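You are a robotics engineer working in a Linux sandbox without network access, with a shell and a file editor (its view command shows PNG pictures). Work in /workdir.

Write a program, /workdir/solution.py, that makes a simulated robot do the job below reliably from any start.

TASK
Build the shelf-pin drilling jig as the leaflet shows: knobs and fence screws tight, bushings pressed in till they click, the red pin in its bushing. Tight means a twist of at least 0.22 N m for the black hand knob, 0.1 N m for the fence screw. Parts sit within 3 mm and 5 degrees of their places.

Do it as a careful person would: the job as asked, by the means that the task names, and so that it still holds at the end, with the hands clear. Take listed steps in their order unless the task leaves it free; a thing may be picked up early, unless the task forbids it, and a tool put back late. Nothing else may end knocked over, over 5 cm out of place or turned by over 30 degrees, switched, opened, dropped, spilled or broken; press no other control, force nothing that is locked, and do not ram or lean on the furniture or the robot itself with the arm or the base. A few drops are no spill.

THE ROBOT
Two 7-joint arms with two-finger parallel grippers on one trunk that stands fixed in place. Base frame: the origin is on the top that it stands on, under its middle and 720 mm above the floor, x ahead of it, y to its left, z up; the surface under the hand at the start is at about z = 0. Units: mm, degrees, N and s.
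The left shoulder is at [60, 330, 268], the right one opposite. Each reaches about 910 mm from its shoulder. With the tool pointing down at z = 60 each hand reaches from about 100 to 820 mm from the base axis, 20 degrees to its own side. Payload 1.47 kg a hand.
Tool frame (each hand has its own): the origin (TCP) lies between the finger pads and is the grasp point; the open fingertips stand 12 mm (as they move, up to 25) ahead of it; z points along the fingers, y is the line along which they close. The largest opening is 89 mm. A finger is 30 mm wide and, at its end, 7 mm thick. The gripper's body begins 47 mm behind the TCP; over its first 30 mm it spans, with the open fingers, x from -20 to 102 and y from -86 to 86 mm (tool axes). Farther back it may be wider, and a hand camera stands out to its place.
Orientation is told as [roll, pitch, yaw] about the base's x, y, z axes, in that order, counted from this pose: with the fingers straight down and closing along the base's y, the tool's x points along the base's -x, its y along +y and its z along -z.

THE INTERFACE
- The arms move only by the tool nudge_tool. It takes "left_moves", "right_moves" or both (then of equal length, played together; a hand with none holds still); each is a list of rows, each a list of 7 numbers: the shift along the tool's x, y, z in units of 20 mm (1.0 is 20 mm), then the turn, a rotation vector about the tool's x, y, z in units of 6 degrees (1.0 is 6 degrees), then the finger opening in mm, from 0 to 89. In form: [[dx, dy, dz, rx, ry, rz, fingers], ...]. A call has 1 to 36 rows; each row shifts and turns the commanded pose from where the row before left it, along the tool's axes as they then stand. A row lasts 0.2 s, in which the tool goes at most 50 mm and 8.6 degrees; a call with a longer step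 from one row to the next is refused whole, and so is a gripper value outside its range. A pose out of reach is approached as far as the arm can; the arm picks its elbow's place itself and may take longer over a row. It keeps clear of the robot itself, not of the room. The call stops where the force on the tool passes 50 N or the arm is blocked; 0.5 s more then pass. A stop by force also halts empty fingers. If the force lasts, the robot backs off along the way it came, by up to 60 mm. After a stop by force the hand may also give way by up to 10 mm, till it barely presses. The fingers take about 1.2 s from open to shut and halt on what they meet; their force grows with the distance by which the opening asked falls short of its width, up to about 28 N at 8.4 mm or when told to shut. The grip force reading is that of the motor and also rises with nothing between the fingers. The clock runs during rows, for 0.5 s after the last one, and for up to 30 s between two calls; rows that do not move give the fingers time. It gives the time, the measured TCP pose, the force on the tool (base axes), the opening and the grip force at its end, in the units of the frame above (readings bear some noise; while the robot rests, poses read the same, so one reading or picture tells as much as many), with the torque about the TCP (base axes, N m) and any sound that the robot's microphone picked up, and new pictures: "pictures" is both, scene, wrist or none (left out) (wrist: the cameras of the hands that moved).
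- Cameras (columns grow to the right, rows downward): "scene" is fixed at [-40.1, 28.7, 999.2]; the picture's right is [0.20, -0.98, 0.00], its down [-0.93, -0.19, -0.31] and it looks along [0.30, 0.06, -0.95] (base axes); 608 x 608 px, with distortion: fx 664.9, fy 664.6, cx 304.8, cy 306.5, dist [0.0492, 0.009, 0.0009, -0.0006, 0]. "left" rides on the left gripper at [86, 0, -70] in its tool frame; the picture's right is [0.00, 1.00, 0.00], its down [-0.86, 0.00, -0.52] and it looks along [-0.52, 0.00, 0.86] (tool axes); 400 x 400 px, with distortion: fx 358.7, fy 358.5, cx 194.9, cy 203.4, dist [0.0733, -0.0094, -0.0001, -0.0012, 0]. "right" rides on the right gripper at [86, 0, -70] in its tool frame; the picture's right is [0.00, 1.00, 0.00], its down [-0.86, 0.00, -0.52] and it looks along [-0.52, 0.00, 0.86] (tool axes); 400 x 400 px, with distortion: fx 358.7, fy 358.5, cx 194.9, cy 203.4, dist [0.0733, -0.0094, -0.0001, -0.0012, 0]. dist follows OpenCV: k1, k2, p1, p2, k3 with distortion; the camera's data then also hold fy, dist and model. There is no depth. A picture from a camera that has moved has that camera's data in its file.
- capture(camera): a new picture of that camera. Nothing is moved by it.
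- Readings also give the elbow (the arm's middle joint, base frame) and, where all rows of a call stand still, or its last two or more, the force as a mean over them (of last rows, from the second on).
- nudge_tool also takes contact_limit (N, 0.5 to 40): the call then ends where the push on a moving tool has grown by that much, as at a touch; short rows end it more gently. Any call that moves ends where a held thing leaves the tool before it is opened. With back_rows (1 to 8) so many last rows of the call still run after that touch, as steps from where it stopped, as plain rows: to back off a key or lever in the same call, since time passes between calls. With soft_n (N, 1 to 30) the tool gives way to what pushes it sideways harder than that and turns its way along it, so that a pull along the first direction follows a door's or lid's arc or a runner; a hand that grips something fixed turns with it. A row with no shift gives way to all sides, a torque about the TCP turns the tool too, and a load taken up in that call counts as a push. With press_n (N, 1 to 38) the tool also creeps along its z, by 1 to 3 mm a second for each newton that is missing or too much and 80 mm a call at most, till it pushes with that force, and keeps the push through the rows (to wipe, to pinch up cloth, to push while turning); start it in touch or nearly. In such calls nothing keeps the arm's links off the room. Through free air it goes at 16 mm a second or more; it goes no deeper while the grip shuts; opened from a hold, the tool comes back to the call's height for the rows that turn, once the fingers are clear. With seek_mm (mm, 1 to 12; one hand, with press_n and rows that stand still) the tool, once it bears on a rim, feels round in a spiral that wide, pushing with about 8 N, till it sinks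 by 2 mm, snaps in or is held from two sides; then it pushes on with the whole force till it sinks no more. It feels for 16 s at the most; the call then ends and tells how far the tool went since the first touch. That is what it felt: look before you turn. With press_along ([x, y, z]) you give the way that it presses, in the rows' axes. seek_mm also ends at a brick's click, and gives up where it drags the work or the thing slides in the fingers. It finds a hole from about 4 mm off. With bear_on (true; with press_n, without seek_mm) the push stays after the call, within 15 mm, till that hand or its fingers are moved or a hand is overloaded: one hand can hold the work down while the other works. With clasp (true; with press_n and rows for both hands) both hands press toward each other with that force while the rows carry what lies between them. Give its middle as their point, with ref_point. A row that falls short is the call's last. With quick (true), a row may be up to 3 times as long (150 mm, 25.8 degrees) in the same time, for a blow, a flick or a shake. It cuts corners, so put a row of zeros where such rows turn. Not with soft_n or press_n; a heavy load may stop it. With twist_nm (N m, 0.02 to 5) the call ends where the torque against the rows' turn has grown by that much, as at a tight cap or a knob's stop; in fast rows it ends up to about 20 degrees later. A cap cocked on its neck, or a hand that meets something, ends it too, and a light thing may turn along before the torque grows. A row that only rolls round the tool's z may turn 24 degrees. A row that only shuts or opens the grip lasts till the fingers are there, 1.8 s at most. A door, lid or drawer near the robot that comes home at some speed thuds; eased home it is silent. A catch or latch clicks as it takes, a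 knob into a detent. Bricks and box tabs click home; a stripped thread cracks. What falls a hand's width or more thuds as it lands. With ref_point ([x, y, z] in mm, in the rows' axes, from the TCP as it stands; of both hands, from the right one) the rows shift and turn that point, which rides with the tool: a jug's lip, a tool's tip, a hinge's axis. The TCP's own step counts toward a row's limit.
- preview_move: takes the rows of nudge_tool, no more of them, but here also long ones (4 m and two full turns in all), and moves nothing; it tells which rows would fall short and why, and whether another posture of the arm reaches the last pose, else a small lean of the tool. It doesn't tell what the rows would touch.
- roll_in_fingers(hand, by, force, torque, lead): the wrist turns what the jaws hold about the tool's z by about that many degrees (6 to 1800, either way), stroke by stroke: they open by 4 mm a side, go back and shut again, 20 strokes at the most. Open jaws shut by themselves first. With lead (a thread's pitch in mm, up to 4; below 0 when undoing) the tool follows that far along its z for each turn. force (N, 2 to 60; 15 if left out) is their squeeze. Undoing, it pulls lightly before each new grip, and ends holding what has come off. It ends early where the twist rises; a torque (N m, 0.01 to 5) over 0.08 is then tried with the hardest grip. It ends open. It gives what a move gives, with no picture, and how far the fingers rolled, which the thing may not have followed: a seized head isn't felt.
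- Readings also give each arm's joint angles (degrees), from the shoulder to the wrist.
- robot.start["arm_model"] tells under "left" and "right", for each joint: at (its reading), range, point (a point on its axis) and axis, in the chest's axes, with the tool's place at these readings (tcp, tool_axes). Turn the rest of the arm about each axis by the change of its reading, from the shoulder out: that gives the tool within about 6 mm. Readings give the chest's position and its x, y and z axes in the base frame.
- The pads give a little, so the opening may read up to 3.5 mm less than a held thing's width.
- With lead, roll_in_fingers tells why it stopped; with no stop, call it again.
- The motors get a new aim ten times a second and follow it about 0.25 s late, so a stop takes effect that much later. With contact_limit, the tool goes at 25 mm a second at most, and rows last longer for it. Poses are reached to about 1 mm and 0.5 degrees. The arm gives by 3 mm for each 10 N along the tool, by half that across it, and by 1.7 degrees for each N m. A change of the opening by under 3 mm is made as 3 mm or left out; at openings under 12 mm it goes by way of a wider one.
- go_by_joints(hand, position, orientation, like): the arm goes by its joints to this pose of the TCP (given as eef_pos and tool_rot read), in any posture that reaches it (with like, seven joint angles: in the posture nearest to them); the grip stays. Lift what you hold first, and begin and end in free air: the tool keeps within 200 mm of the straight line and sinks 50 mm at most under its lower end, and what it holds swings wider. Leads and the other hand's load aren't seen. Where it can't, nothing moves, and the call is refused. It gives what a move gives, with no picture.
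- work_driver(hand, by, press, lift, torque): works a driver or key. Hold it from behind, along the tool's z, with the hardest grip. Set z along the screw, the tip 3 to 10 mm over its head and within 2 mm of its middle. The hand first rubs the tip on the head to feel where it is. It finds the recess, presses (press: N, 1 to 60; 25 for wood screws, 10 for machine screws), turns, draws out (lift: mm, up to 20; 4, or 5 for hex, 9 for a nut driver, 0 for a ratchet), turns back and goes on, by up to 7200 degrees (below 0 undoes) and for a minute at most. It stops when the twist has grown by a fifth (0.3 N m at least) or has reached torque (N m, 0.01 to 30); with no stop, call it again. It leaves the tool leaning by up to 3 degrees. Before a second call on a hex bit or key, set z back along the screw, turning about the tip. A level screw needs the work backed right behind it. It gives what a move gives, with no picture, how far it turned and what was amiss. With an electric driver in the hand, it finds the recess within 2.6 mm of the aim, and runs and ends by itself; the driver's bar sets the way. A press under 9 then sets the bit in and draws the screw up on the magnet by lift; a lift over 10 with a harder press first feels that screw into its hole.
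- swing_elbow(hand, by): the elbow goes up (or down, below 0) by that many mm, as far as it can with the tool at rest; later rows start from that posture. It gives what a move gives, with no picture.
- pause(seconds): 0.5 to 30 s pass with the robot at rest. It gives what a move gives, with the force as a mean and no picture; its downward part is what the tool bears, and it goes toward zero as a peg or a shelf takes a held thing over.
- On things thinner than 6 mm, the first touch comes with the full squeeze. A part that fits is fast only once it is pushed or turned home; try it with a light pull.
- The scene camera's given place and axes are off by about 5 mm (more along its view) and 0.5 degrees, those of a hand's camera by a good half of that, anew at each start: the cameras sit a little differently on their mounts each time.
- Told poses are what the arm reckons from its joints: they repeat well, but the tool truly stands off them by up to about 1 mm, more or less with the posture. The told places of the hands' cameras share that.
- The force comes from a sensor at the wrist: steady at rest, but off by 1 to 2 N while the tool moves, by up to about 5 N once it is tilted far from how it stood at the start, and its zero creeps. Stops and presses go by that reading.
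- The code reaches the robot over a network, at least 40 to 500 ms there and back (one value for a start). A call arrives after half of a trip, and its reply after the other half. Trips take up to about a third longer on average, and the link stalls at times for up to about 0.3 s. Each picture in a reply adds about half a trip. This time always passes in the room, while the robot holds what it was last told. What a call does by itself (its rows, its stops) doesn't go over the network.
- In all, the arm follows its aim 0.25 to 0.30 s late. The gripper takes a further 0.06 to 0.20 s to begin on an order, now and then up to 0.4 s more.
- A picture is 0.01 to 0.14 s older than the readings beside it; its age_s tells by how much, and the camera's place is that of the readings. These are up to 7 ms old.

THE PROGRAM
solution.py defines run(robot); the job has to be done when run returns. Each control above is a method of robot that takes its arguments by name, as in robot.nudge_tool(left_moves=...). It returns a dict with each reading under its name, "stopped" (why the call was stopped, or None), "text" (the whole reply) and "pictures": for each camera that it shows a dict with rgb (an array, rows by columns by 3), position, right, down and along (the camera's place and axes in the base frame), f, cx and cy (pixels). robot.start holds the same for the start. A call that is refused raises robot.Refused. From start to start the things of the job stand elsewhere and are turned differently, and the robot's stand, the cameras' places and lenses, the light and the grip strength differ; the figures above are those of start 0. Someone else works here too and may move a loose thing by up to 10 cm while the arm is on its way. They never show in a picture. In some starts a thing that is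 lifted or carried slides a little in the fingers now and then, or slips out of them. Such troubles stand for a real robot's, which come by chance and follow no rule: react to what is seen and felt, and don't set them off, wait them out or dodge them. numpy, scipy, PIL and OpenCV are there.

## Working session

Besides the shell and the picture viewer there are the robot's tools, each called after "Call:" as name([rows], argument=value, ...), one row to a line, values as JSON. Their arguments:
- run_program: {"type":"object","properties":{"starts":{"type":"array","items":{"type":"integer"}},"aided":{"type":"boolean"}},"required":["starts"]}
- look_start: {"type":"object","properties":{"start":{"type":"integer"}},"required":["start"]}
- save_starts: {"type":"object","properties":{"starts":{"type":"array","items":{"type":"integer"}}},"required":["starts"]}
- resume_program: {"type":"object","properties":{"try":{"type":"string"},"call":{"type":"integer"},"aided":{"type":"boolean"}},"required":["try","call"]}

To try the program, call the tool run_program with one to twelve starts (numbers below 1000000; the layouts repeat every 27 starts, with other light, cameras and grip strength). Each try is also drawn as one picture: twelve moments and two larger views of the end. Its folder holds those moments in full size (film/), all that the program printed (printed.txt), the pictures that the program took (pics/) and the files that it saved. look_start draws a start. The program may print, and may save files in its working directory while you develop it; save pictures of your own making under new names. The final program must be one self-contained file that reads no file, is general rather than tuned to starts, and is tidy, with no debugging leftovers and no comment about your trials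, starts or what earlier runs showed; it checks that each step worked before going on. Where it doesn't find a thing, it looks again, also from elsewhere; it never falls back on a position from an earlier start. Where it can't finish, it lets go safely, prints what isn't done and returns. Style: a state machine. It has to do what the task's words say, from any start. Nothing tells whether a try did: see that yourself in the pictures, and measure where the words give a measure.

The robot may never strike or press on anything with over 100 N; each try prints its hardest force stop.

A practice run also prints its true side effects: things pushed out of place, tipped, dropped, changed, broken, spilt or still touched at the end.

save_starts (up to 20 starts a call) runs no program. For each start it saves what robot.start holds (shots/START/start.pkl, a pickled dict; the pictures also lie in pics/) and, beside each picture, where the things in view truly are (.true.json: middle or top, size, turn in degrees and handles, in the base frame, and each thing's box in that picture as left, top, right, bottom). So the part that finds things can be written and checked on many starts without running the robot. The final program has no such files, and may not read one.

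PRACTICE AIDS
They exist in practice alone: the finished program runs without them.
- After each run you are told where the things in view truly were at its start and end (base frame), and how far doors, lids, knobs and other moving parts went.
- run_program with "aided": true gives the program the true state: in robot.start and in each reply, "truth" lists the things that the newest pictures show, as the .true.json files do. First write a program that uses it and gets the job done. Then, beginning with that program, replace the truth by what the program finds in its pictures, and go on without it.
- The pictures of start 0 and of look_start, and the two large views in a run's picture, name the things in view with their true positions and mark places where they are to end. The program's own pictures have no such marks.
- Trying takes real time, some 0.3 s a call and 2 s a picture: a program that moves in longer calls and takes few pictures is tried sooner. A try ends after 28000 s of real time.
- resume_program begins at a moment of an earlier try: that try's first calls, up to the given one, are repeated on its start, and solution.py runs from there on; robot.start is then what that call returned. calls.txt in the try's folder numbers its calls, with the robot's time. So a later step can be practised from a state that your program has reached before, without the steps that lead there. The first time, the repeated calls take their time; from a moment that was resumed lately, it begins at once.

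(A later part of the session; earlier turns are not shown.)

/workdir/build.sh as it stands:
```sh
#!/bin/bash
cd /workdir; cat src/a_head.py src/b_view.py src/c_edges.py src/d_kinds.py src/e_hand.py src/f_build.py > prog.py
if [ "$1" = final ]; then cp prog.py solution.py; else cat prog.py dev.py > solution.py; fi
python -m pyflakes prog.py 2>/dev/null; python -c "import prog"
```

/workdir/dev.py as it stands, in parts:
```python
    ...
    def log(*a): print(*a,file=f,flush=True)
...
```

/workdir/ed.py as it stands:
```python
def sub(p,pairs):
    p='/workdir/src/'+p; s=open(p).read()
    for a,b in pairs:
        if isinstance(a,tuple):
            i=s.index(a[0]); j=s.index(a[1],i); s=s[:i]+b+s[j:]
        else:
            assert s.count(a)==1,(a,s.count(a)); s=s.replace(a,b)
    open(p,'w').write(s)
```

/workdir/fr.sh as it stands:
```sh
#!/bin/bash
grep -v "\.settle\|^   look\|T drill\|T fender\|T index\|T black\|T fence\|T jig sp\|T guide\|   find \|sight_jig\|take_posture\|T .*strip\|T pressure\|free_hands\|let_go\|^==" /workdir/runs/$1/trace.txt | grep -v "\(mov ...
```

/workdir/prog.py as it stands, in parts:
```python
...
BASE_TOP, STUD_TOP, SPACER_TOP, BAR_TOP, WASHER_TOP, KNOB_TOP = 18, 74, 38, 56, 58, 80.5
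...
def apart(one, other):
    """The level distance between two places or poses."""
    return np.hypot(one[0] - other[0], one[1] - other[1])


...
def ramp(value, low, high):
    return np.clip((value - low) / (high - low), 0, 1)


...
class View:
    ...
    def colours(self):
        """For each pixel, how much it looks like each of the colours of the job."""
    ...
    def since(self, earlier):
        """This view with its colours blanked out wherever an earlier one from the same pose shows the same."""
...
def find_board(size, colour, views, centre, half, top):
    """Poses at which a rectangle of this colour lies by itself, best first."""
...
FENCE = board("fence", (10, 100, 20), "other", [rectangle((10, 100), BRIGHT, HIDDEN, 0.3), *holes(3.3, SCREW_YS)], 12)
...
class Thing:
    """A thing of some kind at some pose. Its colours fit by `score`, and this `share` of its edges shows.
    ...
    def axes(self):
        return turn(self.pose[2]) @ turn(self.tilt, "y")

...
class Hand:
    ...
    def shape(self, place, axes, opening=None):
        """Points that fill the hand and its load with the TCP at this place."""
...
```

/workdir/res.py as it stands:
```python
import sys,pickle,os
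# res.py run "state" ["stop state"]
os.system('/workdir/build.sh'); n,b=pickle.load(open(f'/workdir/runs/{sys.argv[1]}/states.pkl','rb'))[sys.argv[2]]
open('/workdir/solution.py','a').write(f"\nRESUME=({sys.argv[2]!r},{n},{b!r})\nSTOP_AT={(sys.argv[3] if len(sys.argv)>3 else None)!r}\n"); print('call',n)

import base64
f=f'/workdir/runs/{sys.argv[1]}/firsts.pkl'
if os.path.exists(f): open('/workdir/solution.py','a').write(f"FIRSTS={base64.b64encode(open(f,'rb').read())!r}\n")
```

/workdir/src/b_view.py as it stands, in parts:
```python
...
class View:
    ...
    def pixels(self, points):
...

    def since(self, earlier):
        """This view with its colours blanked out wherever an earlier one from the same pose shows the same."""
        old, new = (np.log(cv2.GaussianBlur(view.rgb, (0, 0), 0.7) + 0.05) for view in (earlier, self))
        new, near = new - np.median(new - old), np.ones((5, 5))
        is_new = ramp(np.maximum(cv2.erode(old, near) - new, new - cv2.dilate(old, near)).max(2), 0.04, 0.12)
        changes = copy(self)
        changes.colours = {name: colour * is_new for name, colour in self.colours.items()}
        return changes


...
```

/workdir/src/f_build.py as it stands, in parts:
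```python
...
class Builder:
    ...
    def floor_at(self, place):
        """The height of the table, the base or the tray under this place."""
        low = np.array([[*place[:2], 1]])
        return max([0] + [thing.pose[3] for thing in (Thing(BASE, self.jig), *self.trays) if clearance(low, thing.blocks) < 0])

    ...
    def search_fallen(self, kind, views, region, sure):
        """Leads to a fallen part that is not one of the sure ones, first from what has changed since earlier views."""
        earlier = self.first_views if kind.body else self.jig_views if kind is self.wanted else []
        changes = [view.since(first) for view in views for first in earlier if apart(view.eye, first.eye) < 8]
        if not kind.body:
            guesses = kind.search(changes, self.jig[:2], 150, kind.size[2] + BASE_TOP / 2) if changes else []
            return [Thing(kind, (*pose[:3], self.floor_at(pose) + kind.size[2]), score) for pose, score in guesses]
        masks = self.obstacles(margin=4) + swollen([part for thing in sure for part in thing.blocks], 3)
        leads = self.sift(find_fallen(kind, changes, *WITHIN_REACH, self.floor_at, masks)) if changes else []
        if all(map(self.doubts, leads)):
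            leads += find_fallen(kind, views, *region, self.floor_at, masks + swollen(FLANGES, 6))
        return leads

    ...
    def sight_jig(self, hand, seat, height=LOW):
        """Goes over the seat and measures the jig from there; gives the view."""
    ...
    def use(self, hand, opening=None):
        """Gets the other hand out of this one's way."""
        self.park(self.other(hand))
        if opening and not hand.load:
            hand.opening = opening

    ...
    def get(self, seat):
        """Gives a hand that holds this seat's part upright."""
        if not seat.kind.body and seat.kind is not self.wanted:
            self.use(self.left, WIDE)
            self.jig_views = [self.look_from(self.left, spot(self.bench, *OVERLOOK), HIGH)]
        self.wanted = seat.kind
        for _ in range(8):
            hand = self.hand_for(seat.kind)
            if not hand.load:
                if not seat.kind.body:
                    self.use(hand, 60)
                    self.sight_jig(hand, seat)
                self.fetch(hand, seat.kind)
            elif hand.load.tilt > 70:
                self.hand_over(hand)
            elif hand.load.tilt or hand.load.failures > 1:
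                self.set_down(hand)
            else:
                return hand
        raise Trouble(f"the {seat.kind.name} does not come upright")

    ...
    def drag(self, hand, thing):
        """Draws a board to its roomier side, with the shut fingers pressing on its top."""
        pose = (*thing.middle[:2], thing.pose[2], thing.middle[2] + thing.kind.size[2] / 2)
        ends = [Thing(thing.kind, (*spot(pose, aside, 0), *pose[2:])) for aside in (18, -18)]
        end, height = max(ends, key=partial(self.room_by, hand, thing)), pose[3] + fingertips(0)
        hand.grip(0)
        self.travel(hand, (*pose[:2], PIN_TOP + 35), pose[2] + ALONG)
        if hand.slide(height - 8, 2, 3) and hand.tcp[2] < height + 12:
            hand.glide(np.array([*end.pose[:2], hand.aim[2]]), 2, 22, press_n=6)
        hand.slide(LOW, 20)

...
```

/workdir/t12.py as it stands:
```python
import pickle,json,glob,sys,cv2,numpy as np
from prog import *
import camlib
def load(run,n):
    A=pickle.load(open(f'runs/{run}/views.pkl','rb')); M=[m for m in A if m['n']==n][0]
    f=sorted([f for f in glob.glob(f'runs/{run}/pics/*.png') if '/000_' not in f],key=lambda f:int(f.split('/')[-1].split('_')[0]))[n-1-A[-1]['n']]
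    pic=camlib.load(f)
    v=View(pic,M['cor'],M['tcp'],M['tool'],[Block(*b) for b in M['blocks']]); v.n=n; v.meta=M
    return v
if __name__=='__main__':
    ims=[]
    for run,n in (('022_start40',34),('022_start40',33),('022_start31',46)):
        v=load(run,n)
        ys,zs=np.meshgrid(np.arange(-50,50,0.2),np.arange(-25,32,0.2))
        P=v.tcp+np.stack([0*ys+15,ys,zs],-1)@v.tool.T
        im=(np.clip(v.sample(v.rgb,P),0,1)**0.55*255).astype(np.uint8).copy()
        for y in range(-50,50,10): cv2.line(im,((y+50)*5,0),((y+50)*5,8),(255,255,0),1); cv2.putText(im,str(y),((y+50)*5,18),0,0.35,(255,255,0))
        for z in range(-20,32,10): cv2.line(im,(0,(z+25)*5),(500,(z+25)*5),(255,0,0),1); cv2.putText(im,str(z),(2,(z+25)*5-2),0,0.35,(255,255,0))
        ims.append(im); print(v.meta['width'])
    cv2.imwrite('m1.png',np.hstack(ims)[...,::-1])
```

Call:
resume_program(try="059_start293", call=680, aided=true)

```text
start 293: the program ran to its end; ended at 2265 s after 457 calls; force stops 0; side effects: none; picture: runs/061_start293/film.png
truly, at the start (base frame, mm): jig base middle [270.0, 60.0, 37.0], turned -90.0 degrees; guide bar middle [385.0, 69.0, 9.0], turned -89.0 degrees; jig fence middle [440.0, 55.0, 10.0], turned -91.0 degrees; jig spacer middle [363.0, 253.0, 10.0], turned -117.0 degrees; fender washer middle [248.0, -186.0, 19.0], turned -96.0 degrees; jig spacer middle [375.0, 353.0, 10.0], turned -88.0 degrees; fender washer middle [254.0, -225.0, 29.0], turned -90.0 degrees; index pin middle [306.0, -245.0, 26.0], turned -90.0 degrees; drill bushing middle [254.0, 365.0, 21.0], turned -90.0 degrees; drill bushing middle [254.0, 315.0, 21.0], turned -90.0 degrees; drill bushing middle [254.0, 265.0, 21.0], turned -90.0 degrees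; drill bushing middle [306.0, 365.0, 21.0], turned -90.0 degrees; drill bushing middle [306.0, 315.0, 21.0], turned -90.0 degrees; drill bushing middle [306.0, 265.0, 21.0], turned -90.0 degrees; black hand knob middle [421.0, 271.0, 11.0], turned -85.0 degrees; fence screw middle [306.0, -145.0, 21.0], turned -90.0 degrees
truly, at the end (base frame, mm): jig base middle [274.0, 51.0, 37.0], turned -91.0 degrees; guide bar middle [252.0, 51.0, 47.0], turned -91.0 degrees; jig fence middle [299.0, 51.0, 24.0], turned -91.0 degrees; fender washer middle [254.0, 177.0, 57.0], turned -75.0 degrees; jig spacer middle [254.0, 177.0, 28.0], turned -82.0 degrees; index pin middle [253.0, 132.0, 59.0], turned -91.0 degrees; drill bushing middle [253.0, 131.0, 53.0], turned -91.0 degrees; drill bushing middle [251.0, -29.0, 53.0], turned -91.0 degrees; drill bushing middle [252.0, 99.0, 53.0], turned -90.0 degrees; drill bushing middle [251.0, 3.0, 53.0], turned -92.0 degrees; drill bushing middle [252.0, 35.0, 53.0], turned -92.0 degrees; drill bushing middle [252.0, 67.0, 53.0], turned -92.0 degrees; black hand knob middle [254.0, 177.0, 69.0], turned -121.0 degrees; fence screw middle [306.0, -145.0, 21.0], turned -90.0 degrees; black hand knob middle [250.0, -73.0, 69.0], turned -126.0 degrees; fence screw middle [306.0, -195.0, 21.0], turned -90.0 degrees
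fit fence 1: the fence has slipped (put (25, 0, 0, 160))
fit fence 1: the fence is not where it was
fit fence 1: no fence is in sight
fit fence 1: the fence is not where it was
fit fence 1: the fence is not where it was
fit fence 1: no fence is in sight
fit fence 1: the fingers missed the fence
fit fence 1: the fence is not where it was
fit fence 1: no fence is in sight
fit fence 1: the fence is not where it was
fit fence 1: the fence is not where it was
fit fence 1: no fence is in sight
Not done: "fit fence 1" and all that follows it.
calls 1137 t 2264.7 cpu 197
```

```bash
cd /workdir && ./fr.sh 061_start293 | head -40; python - <<'E'
from t12 import *
r='061_start293'
a=load(r,1); b=load(r,12)
print(a.eye,b.eye)
c=b.since(a)
ims=[(v.rgb*255).astype(np.uint8)[::-1,::-1] for v in (a,b)]+[np.dstack([(c.colours['other']*255).clip(0,255).astype(np.uint8)[::-1,::-1]]*3)]
cv2.imwrite('m1.png',cv2.resize(np.hstack(ims)[...,::-1],None,fx=1.4,fy=1.4))
print(find_board(FENCE.size,'other',[c],(274,51),150,29))
E
```

```text
      T jig base [274.0, 51.0, 37.0] -91.0 0
      T jig fence [440.0, 55.0, 10.0] -91.0 0
      T jig leaflet [585.0, 149.0, 133.0] -94.0 0
      T orange electric screwdriver [404.0, -202.0, 159.0] -90.0 0
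   fit fence/examine_board [3, 4] [441.20 54.49 -1.10 20.00] d [0.17 0.94 -0.07] 0.91
   fit shows_holes [3, 4] [441.26 54.48 -1.10 20.00] d [0.06 -0.01 0.00] 0.84
#693 1324 l pinch.slide [440.1 54.4 33.0] [-0.3 0.0 -90.8] w 30.4   
#694 1325 l pinch.grip [440.3 54.3 33.2] [-0.2 -0.1 -90.8] w 19.9   
   fit shows_holes [5] [440.93 55.06 -1.10 20.00] d [-0.27 0.57 0.00] 1.00
#696 1328 l lift.slide [440.2 54.5 58.1] [-0.3 0.0 -90.8] w 19.9   
#698 1331 l _carry.grip [299.5 51.1 160.3] [0.2 -0.3 -90.8] w 29.2  thud 
#699 1332 l _carry.slide [299.5 51.1 160.2] [0.2 -0.3 -90.7] w 29.2   
      T jig fence [299.0, 51.0, 24.0] -91.0 0
!! fit fence 1 ('the fence has slipped (put (25, 0, 0, 160))')
   fit fence/examine_board [23, 24] [315.28 67.09 1.54 38.00] d [3.62 1.42 1.54] 0.23
!! fit fence 1 ('the fence is not where it was')
!! fit fence 1 ('no fence is in sight')
   fit fence/examine_board [56, 57] [227.90 50.28 -4.62 38.00] d [3.17 -0.12 1.38] 0.22
!! fit fence 1 ('the fence is not where it was')
   fit fence/examine_board [74, 75] [317.88 53.98 -2.93 38.00] d [6.22 0.69 0.07] 0.15
!! fit fence 1 ('the fence is not where it was')
!! fit fence 1 ('no fence is in sight')
   fit fence/examine_board [107, 108] [317.76 -1.28 -1.04 38.00] d [6.19 2.37 -1.04] 0.30
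#938 1830 r pinch.slide [317.3 -0.0 58.9] [-0.2 0.0 -90.9] w 30.8   STOP changed by as much as was asked; the commanded pose 
#939 1832 r pinch.slide [317.4 0.2 58.9] [-0.1 0.0 -90.9] w 30.8   STOP changed by as much as was asked; the commanded pose n
#940 1833 r pinch.grip [317.4 0.1 58.8] [-0.1 0.0 -90.9] w 0.0   
!! fit fence 1 ('the fingers missed the fence')
   fit fence/examine_board [125, 126] [278.54 -62.36 -25.43 38.00] d [0.76 0.75 1.57] 0.12
!! fit fence 1 ('the fence is not where it was')
!! fit fence 1 ('no fence is in sight')
   fit fence/examine_board [158, 159] [307.60 1.13 -4.66 38.00] d [-1.08 1.73 -1.66] 0.15
!! fit fence 1 ('the fence is not where it was')
   fit fence/examine_board [176, 177] [313.55 116.15 4.85 38.00] d [2.04 -0.05 1.85] 0.16
!! fit fence 1 ('the fence is not where it was')
!! fit fence 1 ('no fence is in sight')
[328.66735268 277.16692602 391.22167076] [329.6673195  277.45747856 390.19495858]
[((np.float64(280.0), np.float64(-39.0), np.int64(3), np.float64(29.0)), np.float32(0.29489622)), ((np.float64(280.0), np.float64(114.0), np.int64(0), np.float64(29.0)), np.float32(0.28647238)), ((np.float64(313.0), np.float64(60.0), np.int64(-3), np.float64(29.0)), np.float32(0.2728663)), ((np.float64(277.0), np.float64(33.0), np.int64(0), np.float64(29.0)), np.float32(0.26814646)), ((np.float64(310.0), np.float64(147.0), np.int64(9), np.float64(29.0)), np.float32(0.2649876))]
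```

View /workdir/m1.png

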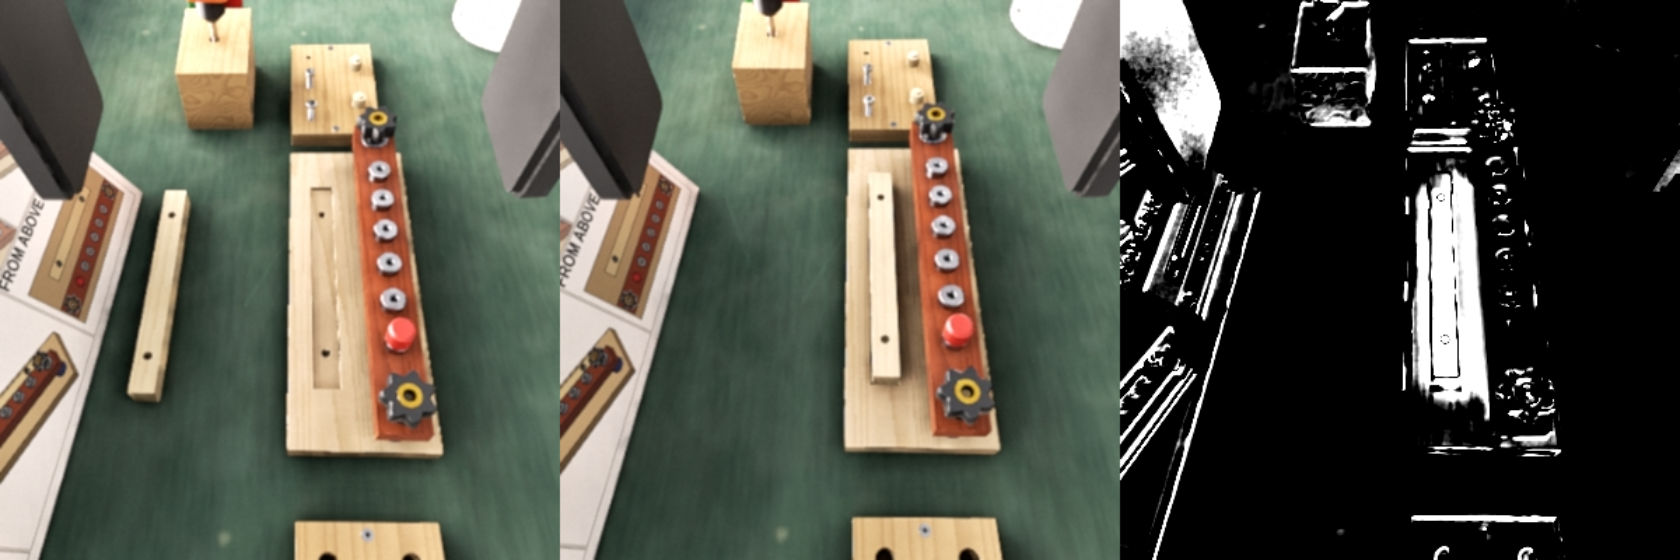

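```bash
cd /workdir && python - <<'E'
from ed import sub
sub('b_view.py',[
(('''    def since(self, earlier):''','''        changes = copy(self)'''),'''    def since(self, earlier, darker):
        """This view with its colours blanked out wherever it is neither lighter nor darker than one from the same place."""
        rays = np.array([(x, y, 1) for x in (-0.4, 0.4) for y in (-0.4, 0.4)]) @ self.axes.T
        marks = self.eye + rays * (BASE_TOP / 2 - self.eye[2]) / rays[:, 2:]
        warp = cv2.getPerspectiveTransform(*(np.stack(view.pixels(marks), -1) for view in (earlier, self)))
        aligned = cv2.warpPerspective(earlier.rgb, warp, self.rgb.shape[1::-1], borderMode=cv2.BORDER_REPLICATE)
        old, new = (np.log(cv2.GaussianBlur(rgb, (0, 0), 0.7) + 0.05) for rgb in (aligned, self.rgb))
        new, near = new - np.median(new - old), np.ones((5, 5))
        is_new = ramp(np.maximum(darker * (cv2.erode(old, near) - new), new - cv2.dilate(old, near)).max(2), 0.04, 0.12)
''')])
sub('f_build.py',[('[view.since(first) for view in views for first in earlier if apart(view.eye, first.eye) < 8]','''[view.since(first, darker=kind is not FENCE)
                   for view in views for first in earlier if apart(view.eye, first.eye) < 8]''')])
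E
./build.sh; python - <<'E'
from t12 import *
r='061_start293'
a=load(r,1); b=load(r,12)
c=b.since(a,False); d=b.since(a,True)
ims=[(b.rgb*255).astype(np.uint8)[::-1,::-1]]+[np.dstack([(c.colours['other']*255).clip(0,255).astype(np.uint8)[::-1,::-1]]*3) for c in (c,d)]
cv2.imwrite('m1.png',cv2.resize(np.hstack(ims)[...,::-1],None,fx=1.1,fy=1.1))
print([(np.round(np.array(p,float)),round(float(s),2)) for p,s in find_board(FENCE.size,'other',[c],(274,51),150,29)])
E
```

```text
[(array([301.,  48.,   0.,  29.]), 0.83)]
```

View /workdir/m1.png

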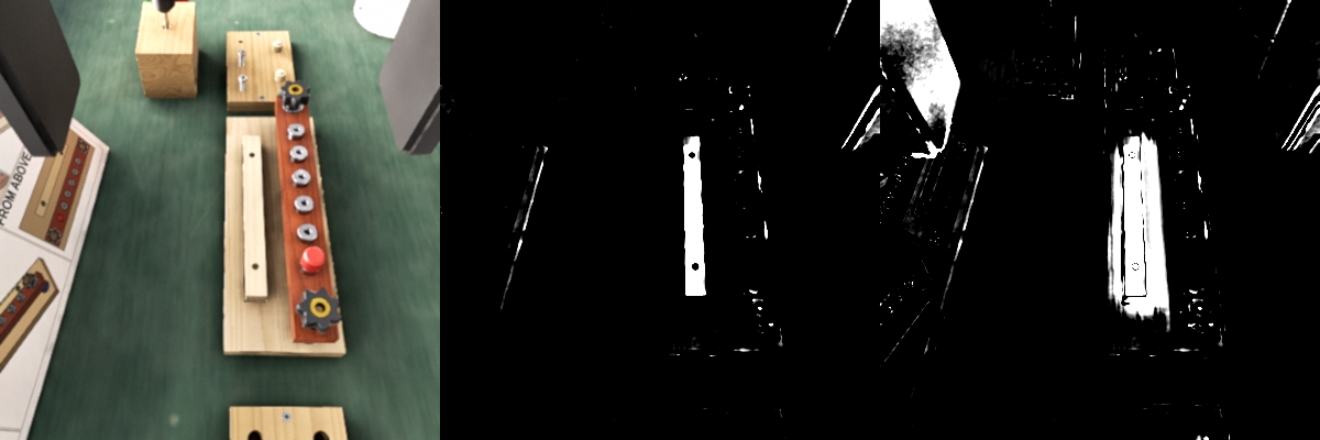

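```bash
cd /workdir && python - <<'E'
from ed import sub
sub('f_build.py',[('for pose, score in guesses]','for pose, score in guesses if score > 0.4]')])
E
python res.py 059_start293 "fit fence 1" "set screw 1"; cat drop2.txt >> solution.py; echo "PLAN=[('fence',25,0,0,160),('fence',45,0,3,160),('fence',12,10,0,160),('fence',62,0,-4,160),('fence',70,0,0,60),('fence',35,0,8,160)]" >> solution.py
```

```text
call 680
```

Call:
resume_program(try="059_start293", call=680, aided=true)

```text
start 293: the program ran to its end; ended at 2859 s after 758 calls; force stops 0; side effects: none; picture: runs/062_start293/film.png
truly, at the start (base frame, mm): jig base middle [270.0, 60.0, 37.0], turned -90.0 degrees; guide bar middle [385.0, 69.0, 9.0], turned -89.0 degrees; jig fence middle [440.0, 55.0, 10.0], turned -91.0 degrees; jig spacer middle [363.0, 253.0, 10.0], turned -117.0 degrees; fender washer middle [248.0, -186.0, 19.0], turned -96.0 degrees; jig spacer middle [375.0, 353.0, 10.0], turned -88.0 degrees; fender washer middle [254.0, -225.0, 29.0], turned -90.0 degrees; index pin middle [306.0, -245.0, 26.0], turned -90.0 degrees; drill bushing middle [254.0, 365.0, 21.0], turned -90.0 degrees; drill bushing middle [254.0, 315.0, 21.0], turned -90.0 degrees; drill bushing middle [254.0, 265.0, 21.0], turned -90.0 degrees; drill bushing middle [306.0, 365.0, 21.0], turned -90.0 degrees; drill bushing middle [306.0, 315.0, 21.0], turned -90.0 degrees; drill bushing middle [306.0, 265.0, 21.0], turned -90.0 degrees; black hand knob middle [421.0, 271.0, 11.0], turned -85.0 degrees; fence screw middle [306.0, -145.0, 21.0], turned -90.0 degrees
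truly, at the end (base frame, mm): jig base middle [271.0, 61.0, 37.0], turned -93.0 degrees; guide bar middle [248.0, 62.0, 47.0], turned -93.0 degrees; jig fence middle [296.0, 60.0, 24.0], turned -93.0 degrees; index pin middle [253.0, 142.0, 59.0], turned -93.0 degrees; drill bushing middle [252.0, 142.0, 53.0], turned -93.0 degrees; drill bushing middle [244.0, -18.0, 53.0], turned -93.0 degrees; drill bushing middle [251.0, 110.0, 53.0], turned -93.0 degrees; drill bushing middle [246.0, 14.0, 53.0], turned -94.0 degrees; drill bushing middle [247.0, 46.0, 53.0], turned -95.0 degrees; drill bushing middle [249.0, 78.0, 53.0], turned -94.0 degrees; black hand knob middle [255.0, 188.0, 69.0], turned -123.0 degrees; fence screw middle [306.0, -145.0, 21.0], turned -90.0 degrees; black hand knob middle [242.0, -62.0, 69.0], turned -128.0 degrees; fence screw middle [306.0, -195.0, 21.0], turned -90.0 degrees; orange electric screwdriver middle [404.0, -202.0, 159.0], turned -90.0 degrees; orange electric screwdriver direction bar middle [399.0, -202.0, 108.0], slid to 5.0 (shut -5.0, open 5.0)
truly, parts that move: orange electric screwdriver direction bar slides from -5 (shut) to 5 (open) mm: 5 at the start, 5 to 5 on the way, 5 at the end
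fit fence 1: the fence has slipped (put (25, 0, 0, 160))
fit fence 1: the fence has slipped (put (45, 0, 3, 160))
fit fence 1: the fence has slipped (put (12, 10, 0, 160))
fit fence 1: the fingers had no room for the fence
fit fence 1: no fence is in sight
fit fence 1: the fingers had no room for the fence
fit fence 1: the fence has slipped (put (62, 0, -4, 160))
fit fence 1: the fingers do not get round the fence
fit fence 1: the fence has slipped (put (70, 0, 0, 60))
fit fence 1: the fingers had no room for the fence
fit fence 1: the fence has slipped (put (35, 0, 8, 160))
calls 1438 t 2858.7 cpu 243
```

```bash
cd /workdir && ./fr.sh 062_start293 | grep -v "shows_holes\|_carry\|pinch.slide.*  $\|lift.slide\|T jig leaf\|T orange\|T jig fence.* 1[0-9][0-9].0\]" | cut -c1-110 | sed -n 5,90p
```

```text
      T jig fence [299.0, 51.0, 24.0] -91.0 0
!! fit fence 1 ('the fence has slipped (put (25, 0, 0, 160))')
   fit fence/examine_board [23, 24] [300.36 54.27 -0.97 38.00] d [0.76 6.47 -0.97] 0.88
#744 1429 l pinch.grip [300.0 114.6 50.9] [0.0 -0.3 -90.6] w 19.9   
#749 1444 l set_down.slide [390.2 109.7 44.2] [0.0 0.1 -90.1] w 19.9   
#750 1446 l set_down.slide [389.9 109.9 38.1] [0.0 0.1 -90.2] w 19.9   STOP changed by as much as was asked; t
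      T jig fence [390.0, 47.0, 10.0] -90.0 0
   fit fence/examine_board [40, 41] [390.93 46.40 -0.33 20.00] d [1.71 -4.85 -0.33] 0.94
#794 1529 l pinch.grip [389.7 46.6 32.4] [0.2 0.0 -90.4] w 19.9   
      T jig fence [389.0, 47.0, 10.0] -90.0 0
      T jig fence [320.0, 50.0, 28.0] -87.0 0
!! fit fence 1 ('the fence has slipped (put (45, 0, 3, 160))')
   fit fence/examine_board [60, 61] [321.08 49.68 2.65 38.00] d [0.56 5.41 -0.35] 0.91
#844 1633 l pinch.grip [320.0 49.9 51.9] [0.0 0.2 -87.5] w 19.9   
#849 1648 l set_down.slide [389.4 49.5 45.0] [0.1 0.1 -90.2] w 19.9   
#850 1650 l set_down.slide [389.4 49.7 33.9] [0.0 0.1 -90.2] w 19.9   STOP changed by as much as was asked; th
      T jig fence [389.0, 50.0, 10.0] -90.0 0
   fit fence/examine_board [77, 78] [390.04 49.22 -0.26 20.00] d [4.13 -7.74 -0.26] 0.97
#897 1738 l pinch.grip [389.1 49.4 33.2] [0.1 -0.4 -90.1] w 19.9   
      T jig fence [290.0, 60.0, 28.0] -88.0 0
!! fit fence 1 ('the fence has slipped (put (12, 10, 0, 160))')
   fit fence/examine_board [97, 98] [291.02 59.48 2.19 38.00] d [0.23 5.87 -0.81] 0.89
#945 1837 l drag.grip [290.6 53.2 113.7] [-0.3 0.1 -86.8] w 0.0   
#947 1845 l drag.slide [290.6 59.8 62.7] [0.2 0.2 -87.8] w 0.0   STOP changed by as much as was asked; the com
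#948 1847 l take_board.drag [309.7 60.0 62.1] [0.4 -0.1 -87.9] w 0.0   
#949 1849 l drag.slide [308.2 61.0 158.3] [0.4 -0.2 -87.9] w 0.0   
!! fit fence 1 ('the fingers had no room for the fence')
      T jig fence [289.0, 60.0, 28.0] -87.0 0
!! fit fence 1 ('no fence is in sight')
   fit fence/examine_board [130, 131] [290.64 59.54 2.39 38.00] d [-0.09 5.76 -0.61] 0.97
#1025 2014 l drag.grip [289.9 54.7 113.0] [0.1 0.1 -87.0] w 0.0   
#1027 2022 l drag.slide [289.9 60.0 62.5] [-0.4 0.0 -87.5] w 0.0   STOP changed by as much as was asked; the c
#1028 2024 l take_board.drag [308.8 59.7 61.9] [-0.3 0.0 -87.5] w 0.0   
#1029 2026 l drag.slide [307.8 60.3 158.1] [-0.1 -0.3 -87.5] w 0.0   
!! fit fence 1 ('the fingers had no room for the fence')
      T jig fence [292.0, 59.0, 28.0] -88.0 14
   fit fence/examine_board [148, 149] [295.91 59.86 2.28 38.00] d [2.65 6.45 -0.72] 0.87
#1073 2120 l pinch.grip [297.6 0.1 50.8] [-0.3 0.1 -87.6] w 20.4   
#1078 2135 l set_down.slide [390.0 -9.9 43.9] [0.0 -0.1 -90.0] w 20.4   
#1079 2138 l set_down.slide [389.8 -10.8 33.9] [0.0 -0.2 -90.0] w 20.4   STOP changed by as much as was asked;
      T jig fence [389.0, 48.0, 10.0] -90.0 0
   fit fence/examine_board [165, 166] [390.52 47.39 0.01 20.00] d [3.95 -6.44 0.01] 0.95
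#1122 2219 l pinch.grip [390.0 47.2 32.9] [-0.1 0.1 -90.1] w 19.9   
      T jig fence [390.0, 48.0, 10.0] -90.0 0
      T jig fence [461.0, 28.0, 10.0] -94.0 180
!! fit fence 1 ('the fence has slipped (put (62, 0, -4, 160))')
   fit fence/examine_board [185, 186] [462.04 28.03 -3.85 20.00] d [0.18 1.08 -0.05] 0.95
#1171 2317 l pinch.slide [461.6 27.8 37.3] [-0.2 -0.1 -93.7] w 25.9   STOP changed by as much as was asked; th
#1172 2318 l pinch.slide [461.5 27.7 36.4] [0.1 -0.1 -93.7] w 25.9   STOP changed by as much as was asked; the
!! fit fence 1 ('the fingers do not get round the fence')
   fit fence/examine_board [203, 204] [462.18 27.95 -3.82 20.00] d [0.46 2.01 -0.04] 0.96
#1223 2419 l pinch.grip [461.9 28.7 32.6] [-0.2 0.3 -93.4] w 19.9   
      T jig fence [341.0, 50.0, 10.0] -92.0 180
!! fit fence 1 ('the fence has slipped (put (70, 0, 0, 60))')
   fit fence/examine_board [223, 224] [342.58 49.24 -2.07 20.00] d [-1.75 -7.03 0.93] 0.84
#1271 2515 l drag.grip [343.2 56.4 95.0] [-0.1 -0.2 -92.9] w 0.0   
#1273 2524 l drag.slide [341.6 49.1 45.4] [-0.1 0.1 -92.0] w 0.0   
#1274 2525 l drag.slide [341.7 49.1 44.6] [0.0 0.1 -92.1] w 0.0   STOP changed by as much as was asked; the co
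#1275 2528 l take_board.drag [359.7 47.0 44.5] [0.0 0.0 -92.1] w 0.0   
#1276 2530 l drag.slide [359.6 48.5 157.1] [0.0 0.0 -92.0] w 0.0   
!! fit fence 1 ('the fingers had no room for the fence')
      T jig fence [359.0, 48.0, 10.0] -90.0 180
      T chest top [287.0, -740.0, 21.0] -89.0 0
   fit fence/examine_board [241, 242] [360.57 47.07 0.37 20.00] d [0.16 0.73 0.05] 0.92
#1320 2619 l pinch.grip [360.7 47.6 33.0] [0.0 -0.1 -89.4] w 19.9   
      T jig fence [360.0, 48.0, 10.0] -89.0 180
      T jig fence [309.0, 50.0, 28.0] -83.0 180
!! fit fence 1 ('the fence has slipped (put (35, 0, 8, 160))')
   fit fence/examine_board [261, 262] [310.41 49.35 7.17 38.00] d [1.83 4.85 1.17] 0.92
#1373 2722 l pinch.grip [310.0 49.2 51.0] [0.1 -0.2 -82.8] w 19.9   
#1378 2737 l set_down.slide [389.4 49.2 44.2] [0.0 -0.1 -90.0] w 19.9   
#1379 2739 l set_down.slide [389.3 49.4 33.2] [0.0 -0.2 -90.0] w 19.9   STOP changed by as much as was asked; 
      T jig fence [389.0, 50.0, 10.0] -90.0 180
   fit fence/examine_board [278, 279] [390.30 49.87 -0.13 20.00] d [4.25 -7.44 -0.13] 0.94
#1422 2820 l pinch.grip [389.6 50.4 33.0] [-0.1 0.2 -90.1] w 19.9   
   fit held [281] [300.93 49.44 -0.78 148.78] d [0.06 -0.00 -0.06] 0.86
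   fit held [281] [300.92 49.44 -0.79 148.55] d [0.05 -0.00 -0.06] 0.88
   fit held [281] [300.92 49.44 -0.79 148.55] d [0.05 -0.00 -0.06] 0.88
#1428 2832 l insert.slide [300.1 50.5 49.5] [0.0 0.0 -90.7] w 19.9   STOP changed by as much as was asked; the
#1429 2843 l insert.seek [296.5 60.6 46.0] [-0.2 0.3 -93.1] w 19.9   
      X {'the left tool went since the first touch': [-3.6, 10.0, -3.4]}
      T jig base [271.0, 61.0, 37.0] -93.0 0
      T jig fence [296.0, 60.0, 24.0] -93.0 180
   fit fence/is_seen_on [284] [297.18 59.64 -3.17 34.00] d [0.68 0.19 0.02] 0.93
```

```bash
cd /workdir && python - <<'E'
from ed import sub
sub('f_build.py',[('''            return [Thing(kind, (*pose[:3], self.floor_at(pose) + kind.size[2]), score) for pose, score in guesses if score > 0.4]''','''            return [Thing(kind, (*pose[:3], self.floor_at(pose) + kind.size[2]), score, 0.7)
                    for pose, score in guesses if score > 0.4]'''),('2, 22, press_n=6)','2, 22, press_n=10)')])
E
python res.py 059_start291 "fit fence 1" "take the driver"
```

```text
call 741
```

Call:
resume_program(try="059_start291", call=741, aided=true)

```text
start 291: the program ran to its end; ended at 1540 s after 120 calls; force stops 0; side effects: none; picture: runs/063_start291/film.png
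truly, at the start (base frame, mm): jig base middle [270.0, 60.0, 37.0], turned -90.0 degrees; guide bar middle [372.0, 86.0, 9.0], turned -93.0 degrees; jig fence middle [443.0, 52.0, 10.0], turned -89.0 degrees; jig spacer middle [348.0, 279.0, 10.0], turned -82.0 degrees; fender washer middle [254.0, -182.0, 24.0], turned -98.0 degrees; jig spacer middle [369.0, 364.0, 10.0], turned -104.0 degrees; fender washer middle [254.0, -225.0, 29.0], turned -90.0 degrees; index pin middle [306.0, -245.0, 26.0], turned -90.0 degrees; drill bushing middle [254.0, 365.0, 21.0], turned -90.0 degrees; drill bushing middle [254.0, 315.0, 21.0], turned -90.0 degrees; drill bushing middle [254.0, 265.0, 21.0], turned -90.0 degrees; drill bushing middle [306.0, 365.0, 21.0], turned -90.0 degrees; drill bushing middle [306.0, 315.0, 21.0], turned -90.0 degrees; drill bushing middle [306.0, 265.0, 21.0], turned -90.0 degrees; black hand knob middle [411.0, 275.0, 11.0], turned -69.0 degrees; fence screw middle [306.0, -145.0, 21.0], turned -90.0 degrees
truly, at the end (base frame, mm): jig base middle [270.0, 59.0, 37.0], turned -90.0 degrees; guide bar middle [248.0, 59.0, 47.0], turned -90.0 degrees; jig fence middle [295.0, 60.0, 24.0], turned -90.0 degrees; fender washer middle [248.0, -66.0, 57.0], turned -72.0 degrees; index pin middle [248.0, 139.0, 59.0], turned -91.0 degrees; drill bushing middle [248.0, -21.0, 53.0], turned -90.0 degrees; drill bushing middle [248.0, 43.0, 53.0], turned -89.0 degrees; drill bushing middle [248.0, 107.0, 53.0], turned -89.0 degrees; drill bushing middle [248.0, 11.0, 53.0], turned -90.0 degrees; drill bushing middle [248.0, 75.0, 53.0], turned -90.0 degrees; drill bushing middle [248.0, 139.0, 53.0], turned -90.0 degrees; black hand knob middle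 [248.0, 185.0, 69.0], turned -109.0 degrees; fence screw middle [295.0, 129.0, 27.0], turned -89.0 degrees; black hand knob middle [248.0, -65.0, 69.0], turned -99.0 degrees; fence screw middle [295.0, -11.0, 27.0], turned -90.0 degrees; orange electric screwdriver shaft middle [405.0, -202.0, 55.0], turned to 0.0 degrees (shut 0.0, open 360.0)
truly, parts that move: orange electric screwdriver shaft turns from 0 (shut) to 360 (open) degrees: 0 at the start, 0 to 0 on the way, 0 at the end
fit fence 1: the fingers are not at the middle of the fence
calls 861 t 1539.8 cpu 16
```

```bash
cd /workdir && python res.py 059_start295 "fit guide bar 1" "fit washer 1"; cat drop2.txt >> solution.py; echo "PLAN=[('guide bar',35,0,0,160),('guide bar',5,0,3,160),('guide bar',70,10,0,160),('guide bar',-22,0,0,160),('guide bar',-10,0,-5,160)]" >> solution.py
```

```text
call 174
```

Call:
resume_program(try="059_start295", call=174, aided=true)

```text
start 295: the program ran to its end; ended at 1292 s after 484 calls; force stops 0; side effects: none; picture: runs/064_start295/film.png
truly, at the start (base frame, mm): jig base middle [270.0, 60.0, 37.0], turned -90.0 degrees; guide bar middle [375.0, 93.0, 9.0], turned -91.0 degrees; jig fence middle [429.0, 37.0, 10.0], turned -87.0 degrees; jig spacer middle [452.0, 198.0, 10.0], turned -78.0 degrees; fender washer middle [265.0, -181.0, 19.0], turned -83.0 degrees; jig spacer middle [381.0, 284.0, 10.0], turned -104.0 degrees; fender washer middle [254.0, -225.0, 29.0], turned -90.0 degrees; index pin middle [306.0, -245.0, 26.0], turned -90.0 degrees; drill bushing middle [254.0, 365.0, 21.0], turned -90.0 degrees; drill bushing middle [254.0, 315.0, 21.0], turned -90.0 degrees; drill bushing middle [254.0, 265.0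, 21.0], turned -90.0 degrees; drill bushing middle [306.0, 365.0, 21.0], turned -90.0 degrees; drill bushing middle [306.0, 315.0, 21.0], turned -90.0 degrees; drill bushing middle [306.0, 265.0, 21.0], turned -90.0 degrees; black hand knob middle [438.0, 282.0, 11.0], turned -91.0 degrees; fence screw middle [306.0, -145.0, 21.0], turned -90.0 degrees
truly, at the end (base frame, mm): jig base middle [270.0, 61.0, 37.0], turned -90.0 degrees; guide bar middle [305.0, 62.0, 27.0], turned -89.0 degrees; jig fence middle [429.0, 37.0, 10.0], turned -87.0 degrees; jig spacer middle [249.0, 185.0, 28.0], turned -122.0 degrees; fender washer middle [265.0, -181.0, 19.0], turned -83.0 degrees; jig spacer middle [248.0, -64.0, 28.0], turned -144.0 degrees; fender washer middle [254.0, -225.0, 29.0], turned -90.0 degrees; index pin middle [306.0, -245.0, 26.0], turned -90.0 degrees; drill bushing middle [254.0, 365.0, 21.0], turned -90.0 degrees; drill bushing middle [254.0, 315.0, 21.0], turned -90.0 degrees; drill bushing middle [254.0, 265.0, 21.0], turned -90.0 degrees; drill bushing middle [306.0, 365.0, 21.0], turned -90.0 degrees; drill bushing middle [306.0, 315.0, 21.0], turned -90.0 degrees; drill bushing middle [306.0, 265.0, 21.0], turned -90.0 degrees; black hand knob middle [438.0, 282.0, 11.0], turned -91.0 degrees; fence screw middle [306.0, -145.0, 21.0], turned -90.0 degrees
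fit guide bar 1: the guide bar has slipped (put (35, 0, 0, 160))
fit guide bar 1: the jig is not where it was
fit guide bar 1: no guide bar is in sight
fit guide bar 1: the jig is not where it was
fit guide bar 1: the jig is not where it was
fit guide bar 1: no guide bar is in sight
fit guide bar 1: the jig is not where it was
fit guide bar 1: the jig is not where it was
fit guide bar 1: no guide bar is in sight
fit guide bar 1: the jig is not where it was
fit guide bar 1: the jig is not where it was
fit guide bar 1: no guide bar is in sight
Not done: "fit guide bar 1" and all that follows it.
calls 658 t 1292.3 cpu 122
```

```bash
cd /workdir && python - <<'E'
from ed import sub
sub('f_build.py',[('''                    self.use(hand, 60)
                    self.sight_jig(hand, seat)
''','''                    self.use(hand, 60)
                    with suppress(Trouble):
                        self.sight_jig(hand, seat)
''')])
E
python res.py 059_start295 "fit guide bar 1" "fit washer 1"; cat drop2.txt >> solution.py; echo "PLAN=[('guide bar',35,0,0,160),('guide bar',5,0,3,160),('guide bar',70,10,0,160),('guide bar',-22,0,0,160),('guide bar',-10,0,-5,160)]" >> solution.py
```

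```text
call 174
```

Call:
resume_program(try="059_start295", call=174, aided=true)

```text
start 295: the program ran to its end; ended at 2253 s after 979 calls; force stops 0; side effects: none; picture: runs/065_start295/film.png
truly, at the start (base frame, mm): jig base middle [270.0, 60.0, 37.0], turned -90.0 degrees; guide bar middle [375.0, 93.0, 9.0], turned -91.0 degrees; jig fence middle [429.0, 37.0, 10.0], turned -87.0 degrees; jig spacer middle [452.0, 198.0, 10.0], turned -78.0 degrees; fender washer middle [265.0, -181.0, 19.0], turned -83.0 degrees; jig spacer middle [381.0, 284.0, 10.0], turned -104.0 degrees; fender washer middle [254.0, -225.0, 29.0], turned -90.0 degrees; index pin middle [306.0, -245.0, 26.0], turned -90.0 degrees; drill bushing middle [254.0, 365.0, 21.0], turned -90.0 degrees; drill bushing middle [254.0, 315.0, 21.0], turned -90.0 degrees; drill bushing middle [254.0, 265.0, 21.0], turned -90.0 degrees; drill bushing middle [306.0, 365.0, 21.0], turned -90.0 degrees; drill bushing middle [306.0, 315.0, 21.0], turned -90.0 degrees; drill bushing middle [306.0, 265.0, 21.0], turned -90.0 degrees; black hand knob middle [438.0, 282.0, 11.0], turned -91.0 degrees; fence screw middle [306.0, -145.0, 21.0], turned -90.0 degrees
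truly, at the end (base frame, mm): jig base middle [270.0, 61.0, 37.0], turned -90.0 degrees; guide bar middle [357.0, 72.0, 18.0], turned -88.0 degrees; jig fence middle [434.0, 36.0, 10.0], turned -89.0 degrees; jig spacer middle [248.0, 186.0, 28.0], turned -122.0 degrees; fender washer middle [265.0, -181.0, 19.0], turned -83.0 degrees; jig spacer middle [248.0, -64.0, 28.0], turned -144.0 degrees; fender washer middle [254.0, -225.0, 29.0], turned -90.0 degrees; index pin middle [306.0, -245.0, 26.0], turned -90.0 degrees; drill bushing middle [254.0, 365.0, 21.0], turned -90.0 degrees; drill bushing middle [254.0, 315.0, 21.0], turned -90.0 degrees; drill bushing middle [254.0, 265.0, 21.0], turned -90.0 degrees; drill bushing middle [306.0, 365.0, 21.0], turned -90.0 degrees; drill bushing middle [306.0, 315.0, 21.0], turned -90.0 degrees; drill bushing middle [306.0, 265.0, 21.0], turned -90.0 degrees; black hand knob middle [438.0, 282.0, 11.0], turned -91.0 degrees; fence screw middle [306.0, -145.0, 21.0], turned -90.0 degrees
truly, parts that move: orange electric screwdriver direction bar slides from -5 (shut) to 5 (open) mm: 5 at the start, 5 to 5 on the way, 5 at the end; orange electric screwdriver shaft turns from 0 (shut) to 360 (open) degrees: 0 at the start, 0 to 0 on the way, 0 at the end
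fit guide bar 1: the guide bar has slipped (put (35, 0, 0, 160))
fit guide bar 1: the fingers do not get round the guide bar
fit guide bar 1: the fingers do not get round the guide bar
fit guide bar 1: the fingers do not get round the guide bar
fit guide bar 1: the fingers do not get round the guide bar
fit guide bar 1: the fingers do not get round the guide bar
fit guide bar 1: the fingers do not get round the guide bar
fit guide bar 1: the guide bar has slipped (put (5, 0, 3, 160))
fit guide bar 1: the guide bar is not where it was
fit guide bar 1: no guide bar is in sight
fit guide bar 1: the guide bar has slipped (put (70, 10, 0, 160))
fit guide bar 1: no guide bar is in sight
fit guide bar 1: no guide bar is in sight
fit guide bar 1: no guide bar is in sight
fit guide bar 1: no guide bar is in sight
fit guide bar 1: no guide bar is in sight
fit guide bar 1: no guide bar is in sight
fit guide bar 1: no guide bar is in sight
fit guide bar 1: no guide bar is in sight
fit guide bar 1: no guide bar is in sight
fit guide bar 1: no guide bar is in sight
fit guide bar 1: no guide bar is in sight
Not done: "fit guide bar 1" and all that follows it.
calls 1153 t 2252.8 cpu 240
```

```bash
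cd /workdir && sed -i 's/\\|T guide//' fr.sh; ./fr.sh 065_start295 | grep -v "shows_holes\|_carry\|pinch.slide.*  $\|lift.slide\|T jig leaf\|T orange\|T guide.* 1[0-9][0-9].0\]\|T jig base\|T chest" | cut -c1-110 | sed -n 3,62p; grep "find guide" runs/065_start295/trace.txt | tail -3 | cut -c1-200; ls runs/065_start295/film | tail -3
```

```text
   fit guide bar/examine_board [3, 4] [374.37 92.58 -0.57 18.00] d [-0.36 -0.18 -0.01] 0.99
#185 378 l pinch.grip [374.3 93.5 28.2] [0.0 0.1 -90.3] w 36.0   
      T guide bar [374.0, 93.0, 9.0] -91.0 0
      T guide bar [306.0, 61.0, 27.0] -89.0 0
!! fit guide bar 1 ('the guide bar has slipped (put (35, 0, 0, 160))')
   fit guide bar/examine_board [28, 29] [305.44 56.99 1.19 36.00] d [-0.05 6.35 1.19] 0.50
#249 495 l pinch.grip [305.4 57.1 47.9] [-0.2 0.1 -88.8] w 36.0   
#254 510 l set_down.slide [386.3 60.8 41.4] [0.1 -0.2 -90.0] w 36.0   
#255 512 l set_down.slide [386.3 60.9 35.8] [0.1 -0.2 -90.0] w 36.0   STOP changed by as much as was asked; th
      T guide bar [387.0, 65.0, 9.0] -90.0 0
   fit guide bar/examine_board [45, 46] [386.67 63.95 0.60 18.00] d [-0.36 -0.01 -0.00] 1.00
#301 595 l pinch.slide [386.5 64.1 36.0] [0.2 -0.2 -89.2] w 41.5   STOP changed by as much as was asked; the c
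#302 596 l pinch.slide [386.5 64.0 36.0] [0.2 -0.2 -89.2] w 41.5   STOP changed by as much as was asked; the c
!! fit guide bar 1 ('the fingers do not get round the guide bar')
      T jig fence [431.0, 37.0, 10.0] -88.0 0
   fit guide bar/examine_board [63, 64] [386.85 63.98 0.60 18.00] d [-0.33 -0.04 -0.03] 0.99
#348 688 l pinch.slide [386.8 64.6 35.4] [0.0 0.0 -89.4] w 46.8   STOP changed by as much as was asked; the co
#349 689 l pinch.slide [386.8 64.6 35.4] [0.0 0.0 -89.4] w 46.8   STOP changed by as much as was asked; the co
!! fit guide bar 1 ('the fingers do not get round the guide bar')
      T jig fence [433.0, 37.0, 10.0] -89.0 0
   fit guide bar/examine_board [81, 82] [386.67 63.93 0.60 18.00] d [-0.44 -0.13 -0.00] 0.98
#396 780 l pinch.slide [387.3 64.6 35.2] [0.1 -0.1 -89.4] w 46.5   STOP changed by as much as was asked; the c
#397 782 l pinch.slide [387.5 64.4 35.2] [0.1 -0.1 -89.4] w 46.5   STOP changed by as much as was asked; the c
!! fit guide bar 1 ('the fingers do not get round the guide bar')
   fit guide bar/examine_board [99, 100] [386.71 63.90 0.60 18.00] d [-0.42 0.17 0.01] 1.00
#443 872 l pinch.slide [387.0 64.6 35.4] [0.1 -0.1 -89.2] w 46.5   STOP changed by as much as was asked; the c
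#444 874 l pinch.slide [387.2 64.5 35.4] [0.1 -0.1 -89.2] w 46.5   STOP changed by as much as was asked; the c
!! fit guide bar 1 ('the fingers do not get round the guide bar')
      T jig fence [434.0, 37.0, 10.0] -89.0 0
   fit guide bar/examine_board [117, 118] [386.74 63.89 0.60 18.00] d [-0.21 -0.00 -0.03] 0.99
#491 965 l pinch.slide [386.9 64.5 35.5] [-0.1 -0.1 -89.3] w 46.5   STOP changed by as much as was asked; the 
#492 966 l pinch.slide [387.1 64.3 35.5] [-0.1 -0.1 -89.3] w 46.5   STOP changed by as much as was asked; the 
!! fit guide bar 1 ('the fingers do not get round the guide bar')
   fit guide bar/examine_board [135, 136] [386.64 63.88 0.61 18.00] d [-0.53 -0.18 -0.02] 1.00
#538 1058 l pinch.slide [387.3 64.8 35.2] [0.2 0.0 -89.2] w 46.5   STOP changed by as much as was asked; the c
#539 1059 l pinch.slide [387.6 64.7 35.3] [0.2 0.0 -89.2] w 46.5   STOP changed by as much as was asked; the c
!! fit guide bar 1 ('the fingers do not get round the guide bar')
      T jig fence [434.0, 36.0, 10.0] -89.0 0
   fit guide bar/examine_board [153, 154] [386.69 63.89 0.59 18.00] d [-0.43 0.02 -0.01] 0.98
#590 1155 l pinch.grip [386.1 64.3 28.5] [-0.2 0.2 -89.4] w 36.0   
      T guide bar [386.0, 65.0, 9.0] -90.0 0
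      T guide bar [277.0, 67.0, 36.0] -90.0 41
!! fit guide bar 1 ('the guide bar has slipped (put (5, 0, 3, 160))')
   fit guide bar/examine_board [173, 174] [276.70 78.79 0.59 36.00] d [1.27 1.94 0.59] 0.16
!! fit guide bar 1 ('the guide bar is not where it was')
!! fit guide bar 1 ('no guide bar is in sight')
   fit guide bar/examine_board [206, 207] [277.57 69.70 0.07 36.00] d [1.91 -1.68 0.07] 0.31
#721 1406 l pinch.grip [277.9 70.6 48.4] [0.0 0.1 -90.0] w 37.2   
#726 1421 l set_down.slide [385.3 61.9 42.5] [0.0 0.1 -90.0] w 37.2   
#727 1424 l set_down.slide [386.0 61.9 30.5] [0.0 0.0 -90.0] w 37.2   STOP changed by as much as was asked; th
      T guide bar [380.0, 58.0, 9.0] -90.0 0
   fit guide bar/examine_board [223, 224] [380.18 57.33 0.18 18.00] d [-0.50 0.02 -0.00] 0.99
#772 1508 l pinch.grip [380.6 57.9 28.1] [-0.1 0.0 -90.1] w 36.0   
      T guide bar [381.0, 58.0, 9.0] -90.0 0
      T guide bar [357.0, 72.0, 18.0] -88.0 90
!! fit guide bar 1 ('the guide bar has slipped (put (70, 10, 0, 160))')
!! fit guide bar 1 ('no guide bar is in sight')
!! fit guide bar 1 ('no guide bar is in sight')
!! fit guide bar 1 ('no guide bar is in sight')
!! fit guide bar 1 ('no guide bar is in sight')
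   find guide bar [363, 364, 365, 366, 367, 368, 369, 370, 371, 372, 373, 374, 375, 376]
   find guide bar [381, 382]
   find guide bar [378, 379, 380, 381, 382, 383, 384, 385, 386, 387, 388, 389, 390, 391]
09_1720s.png
10_2023s.png
11_2253s.png
```

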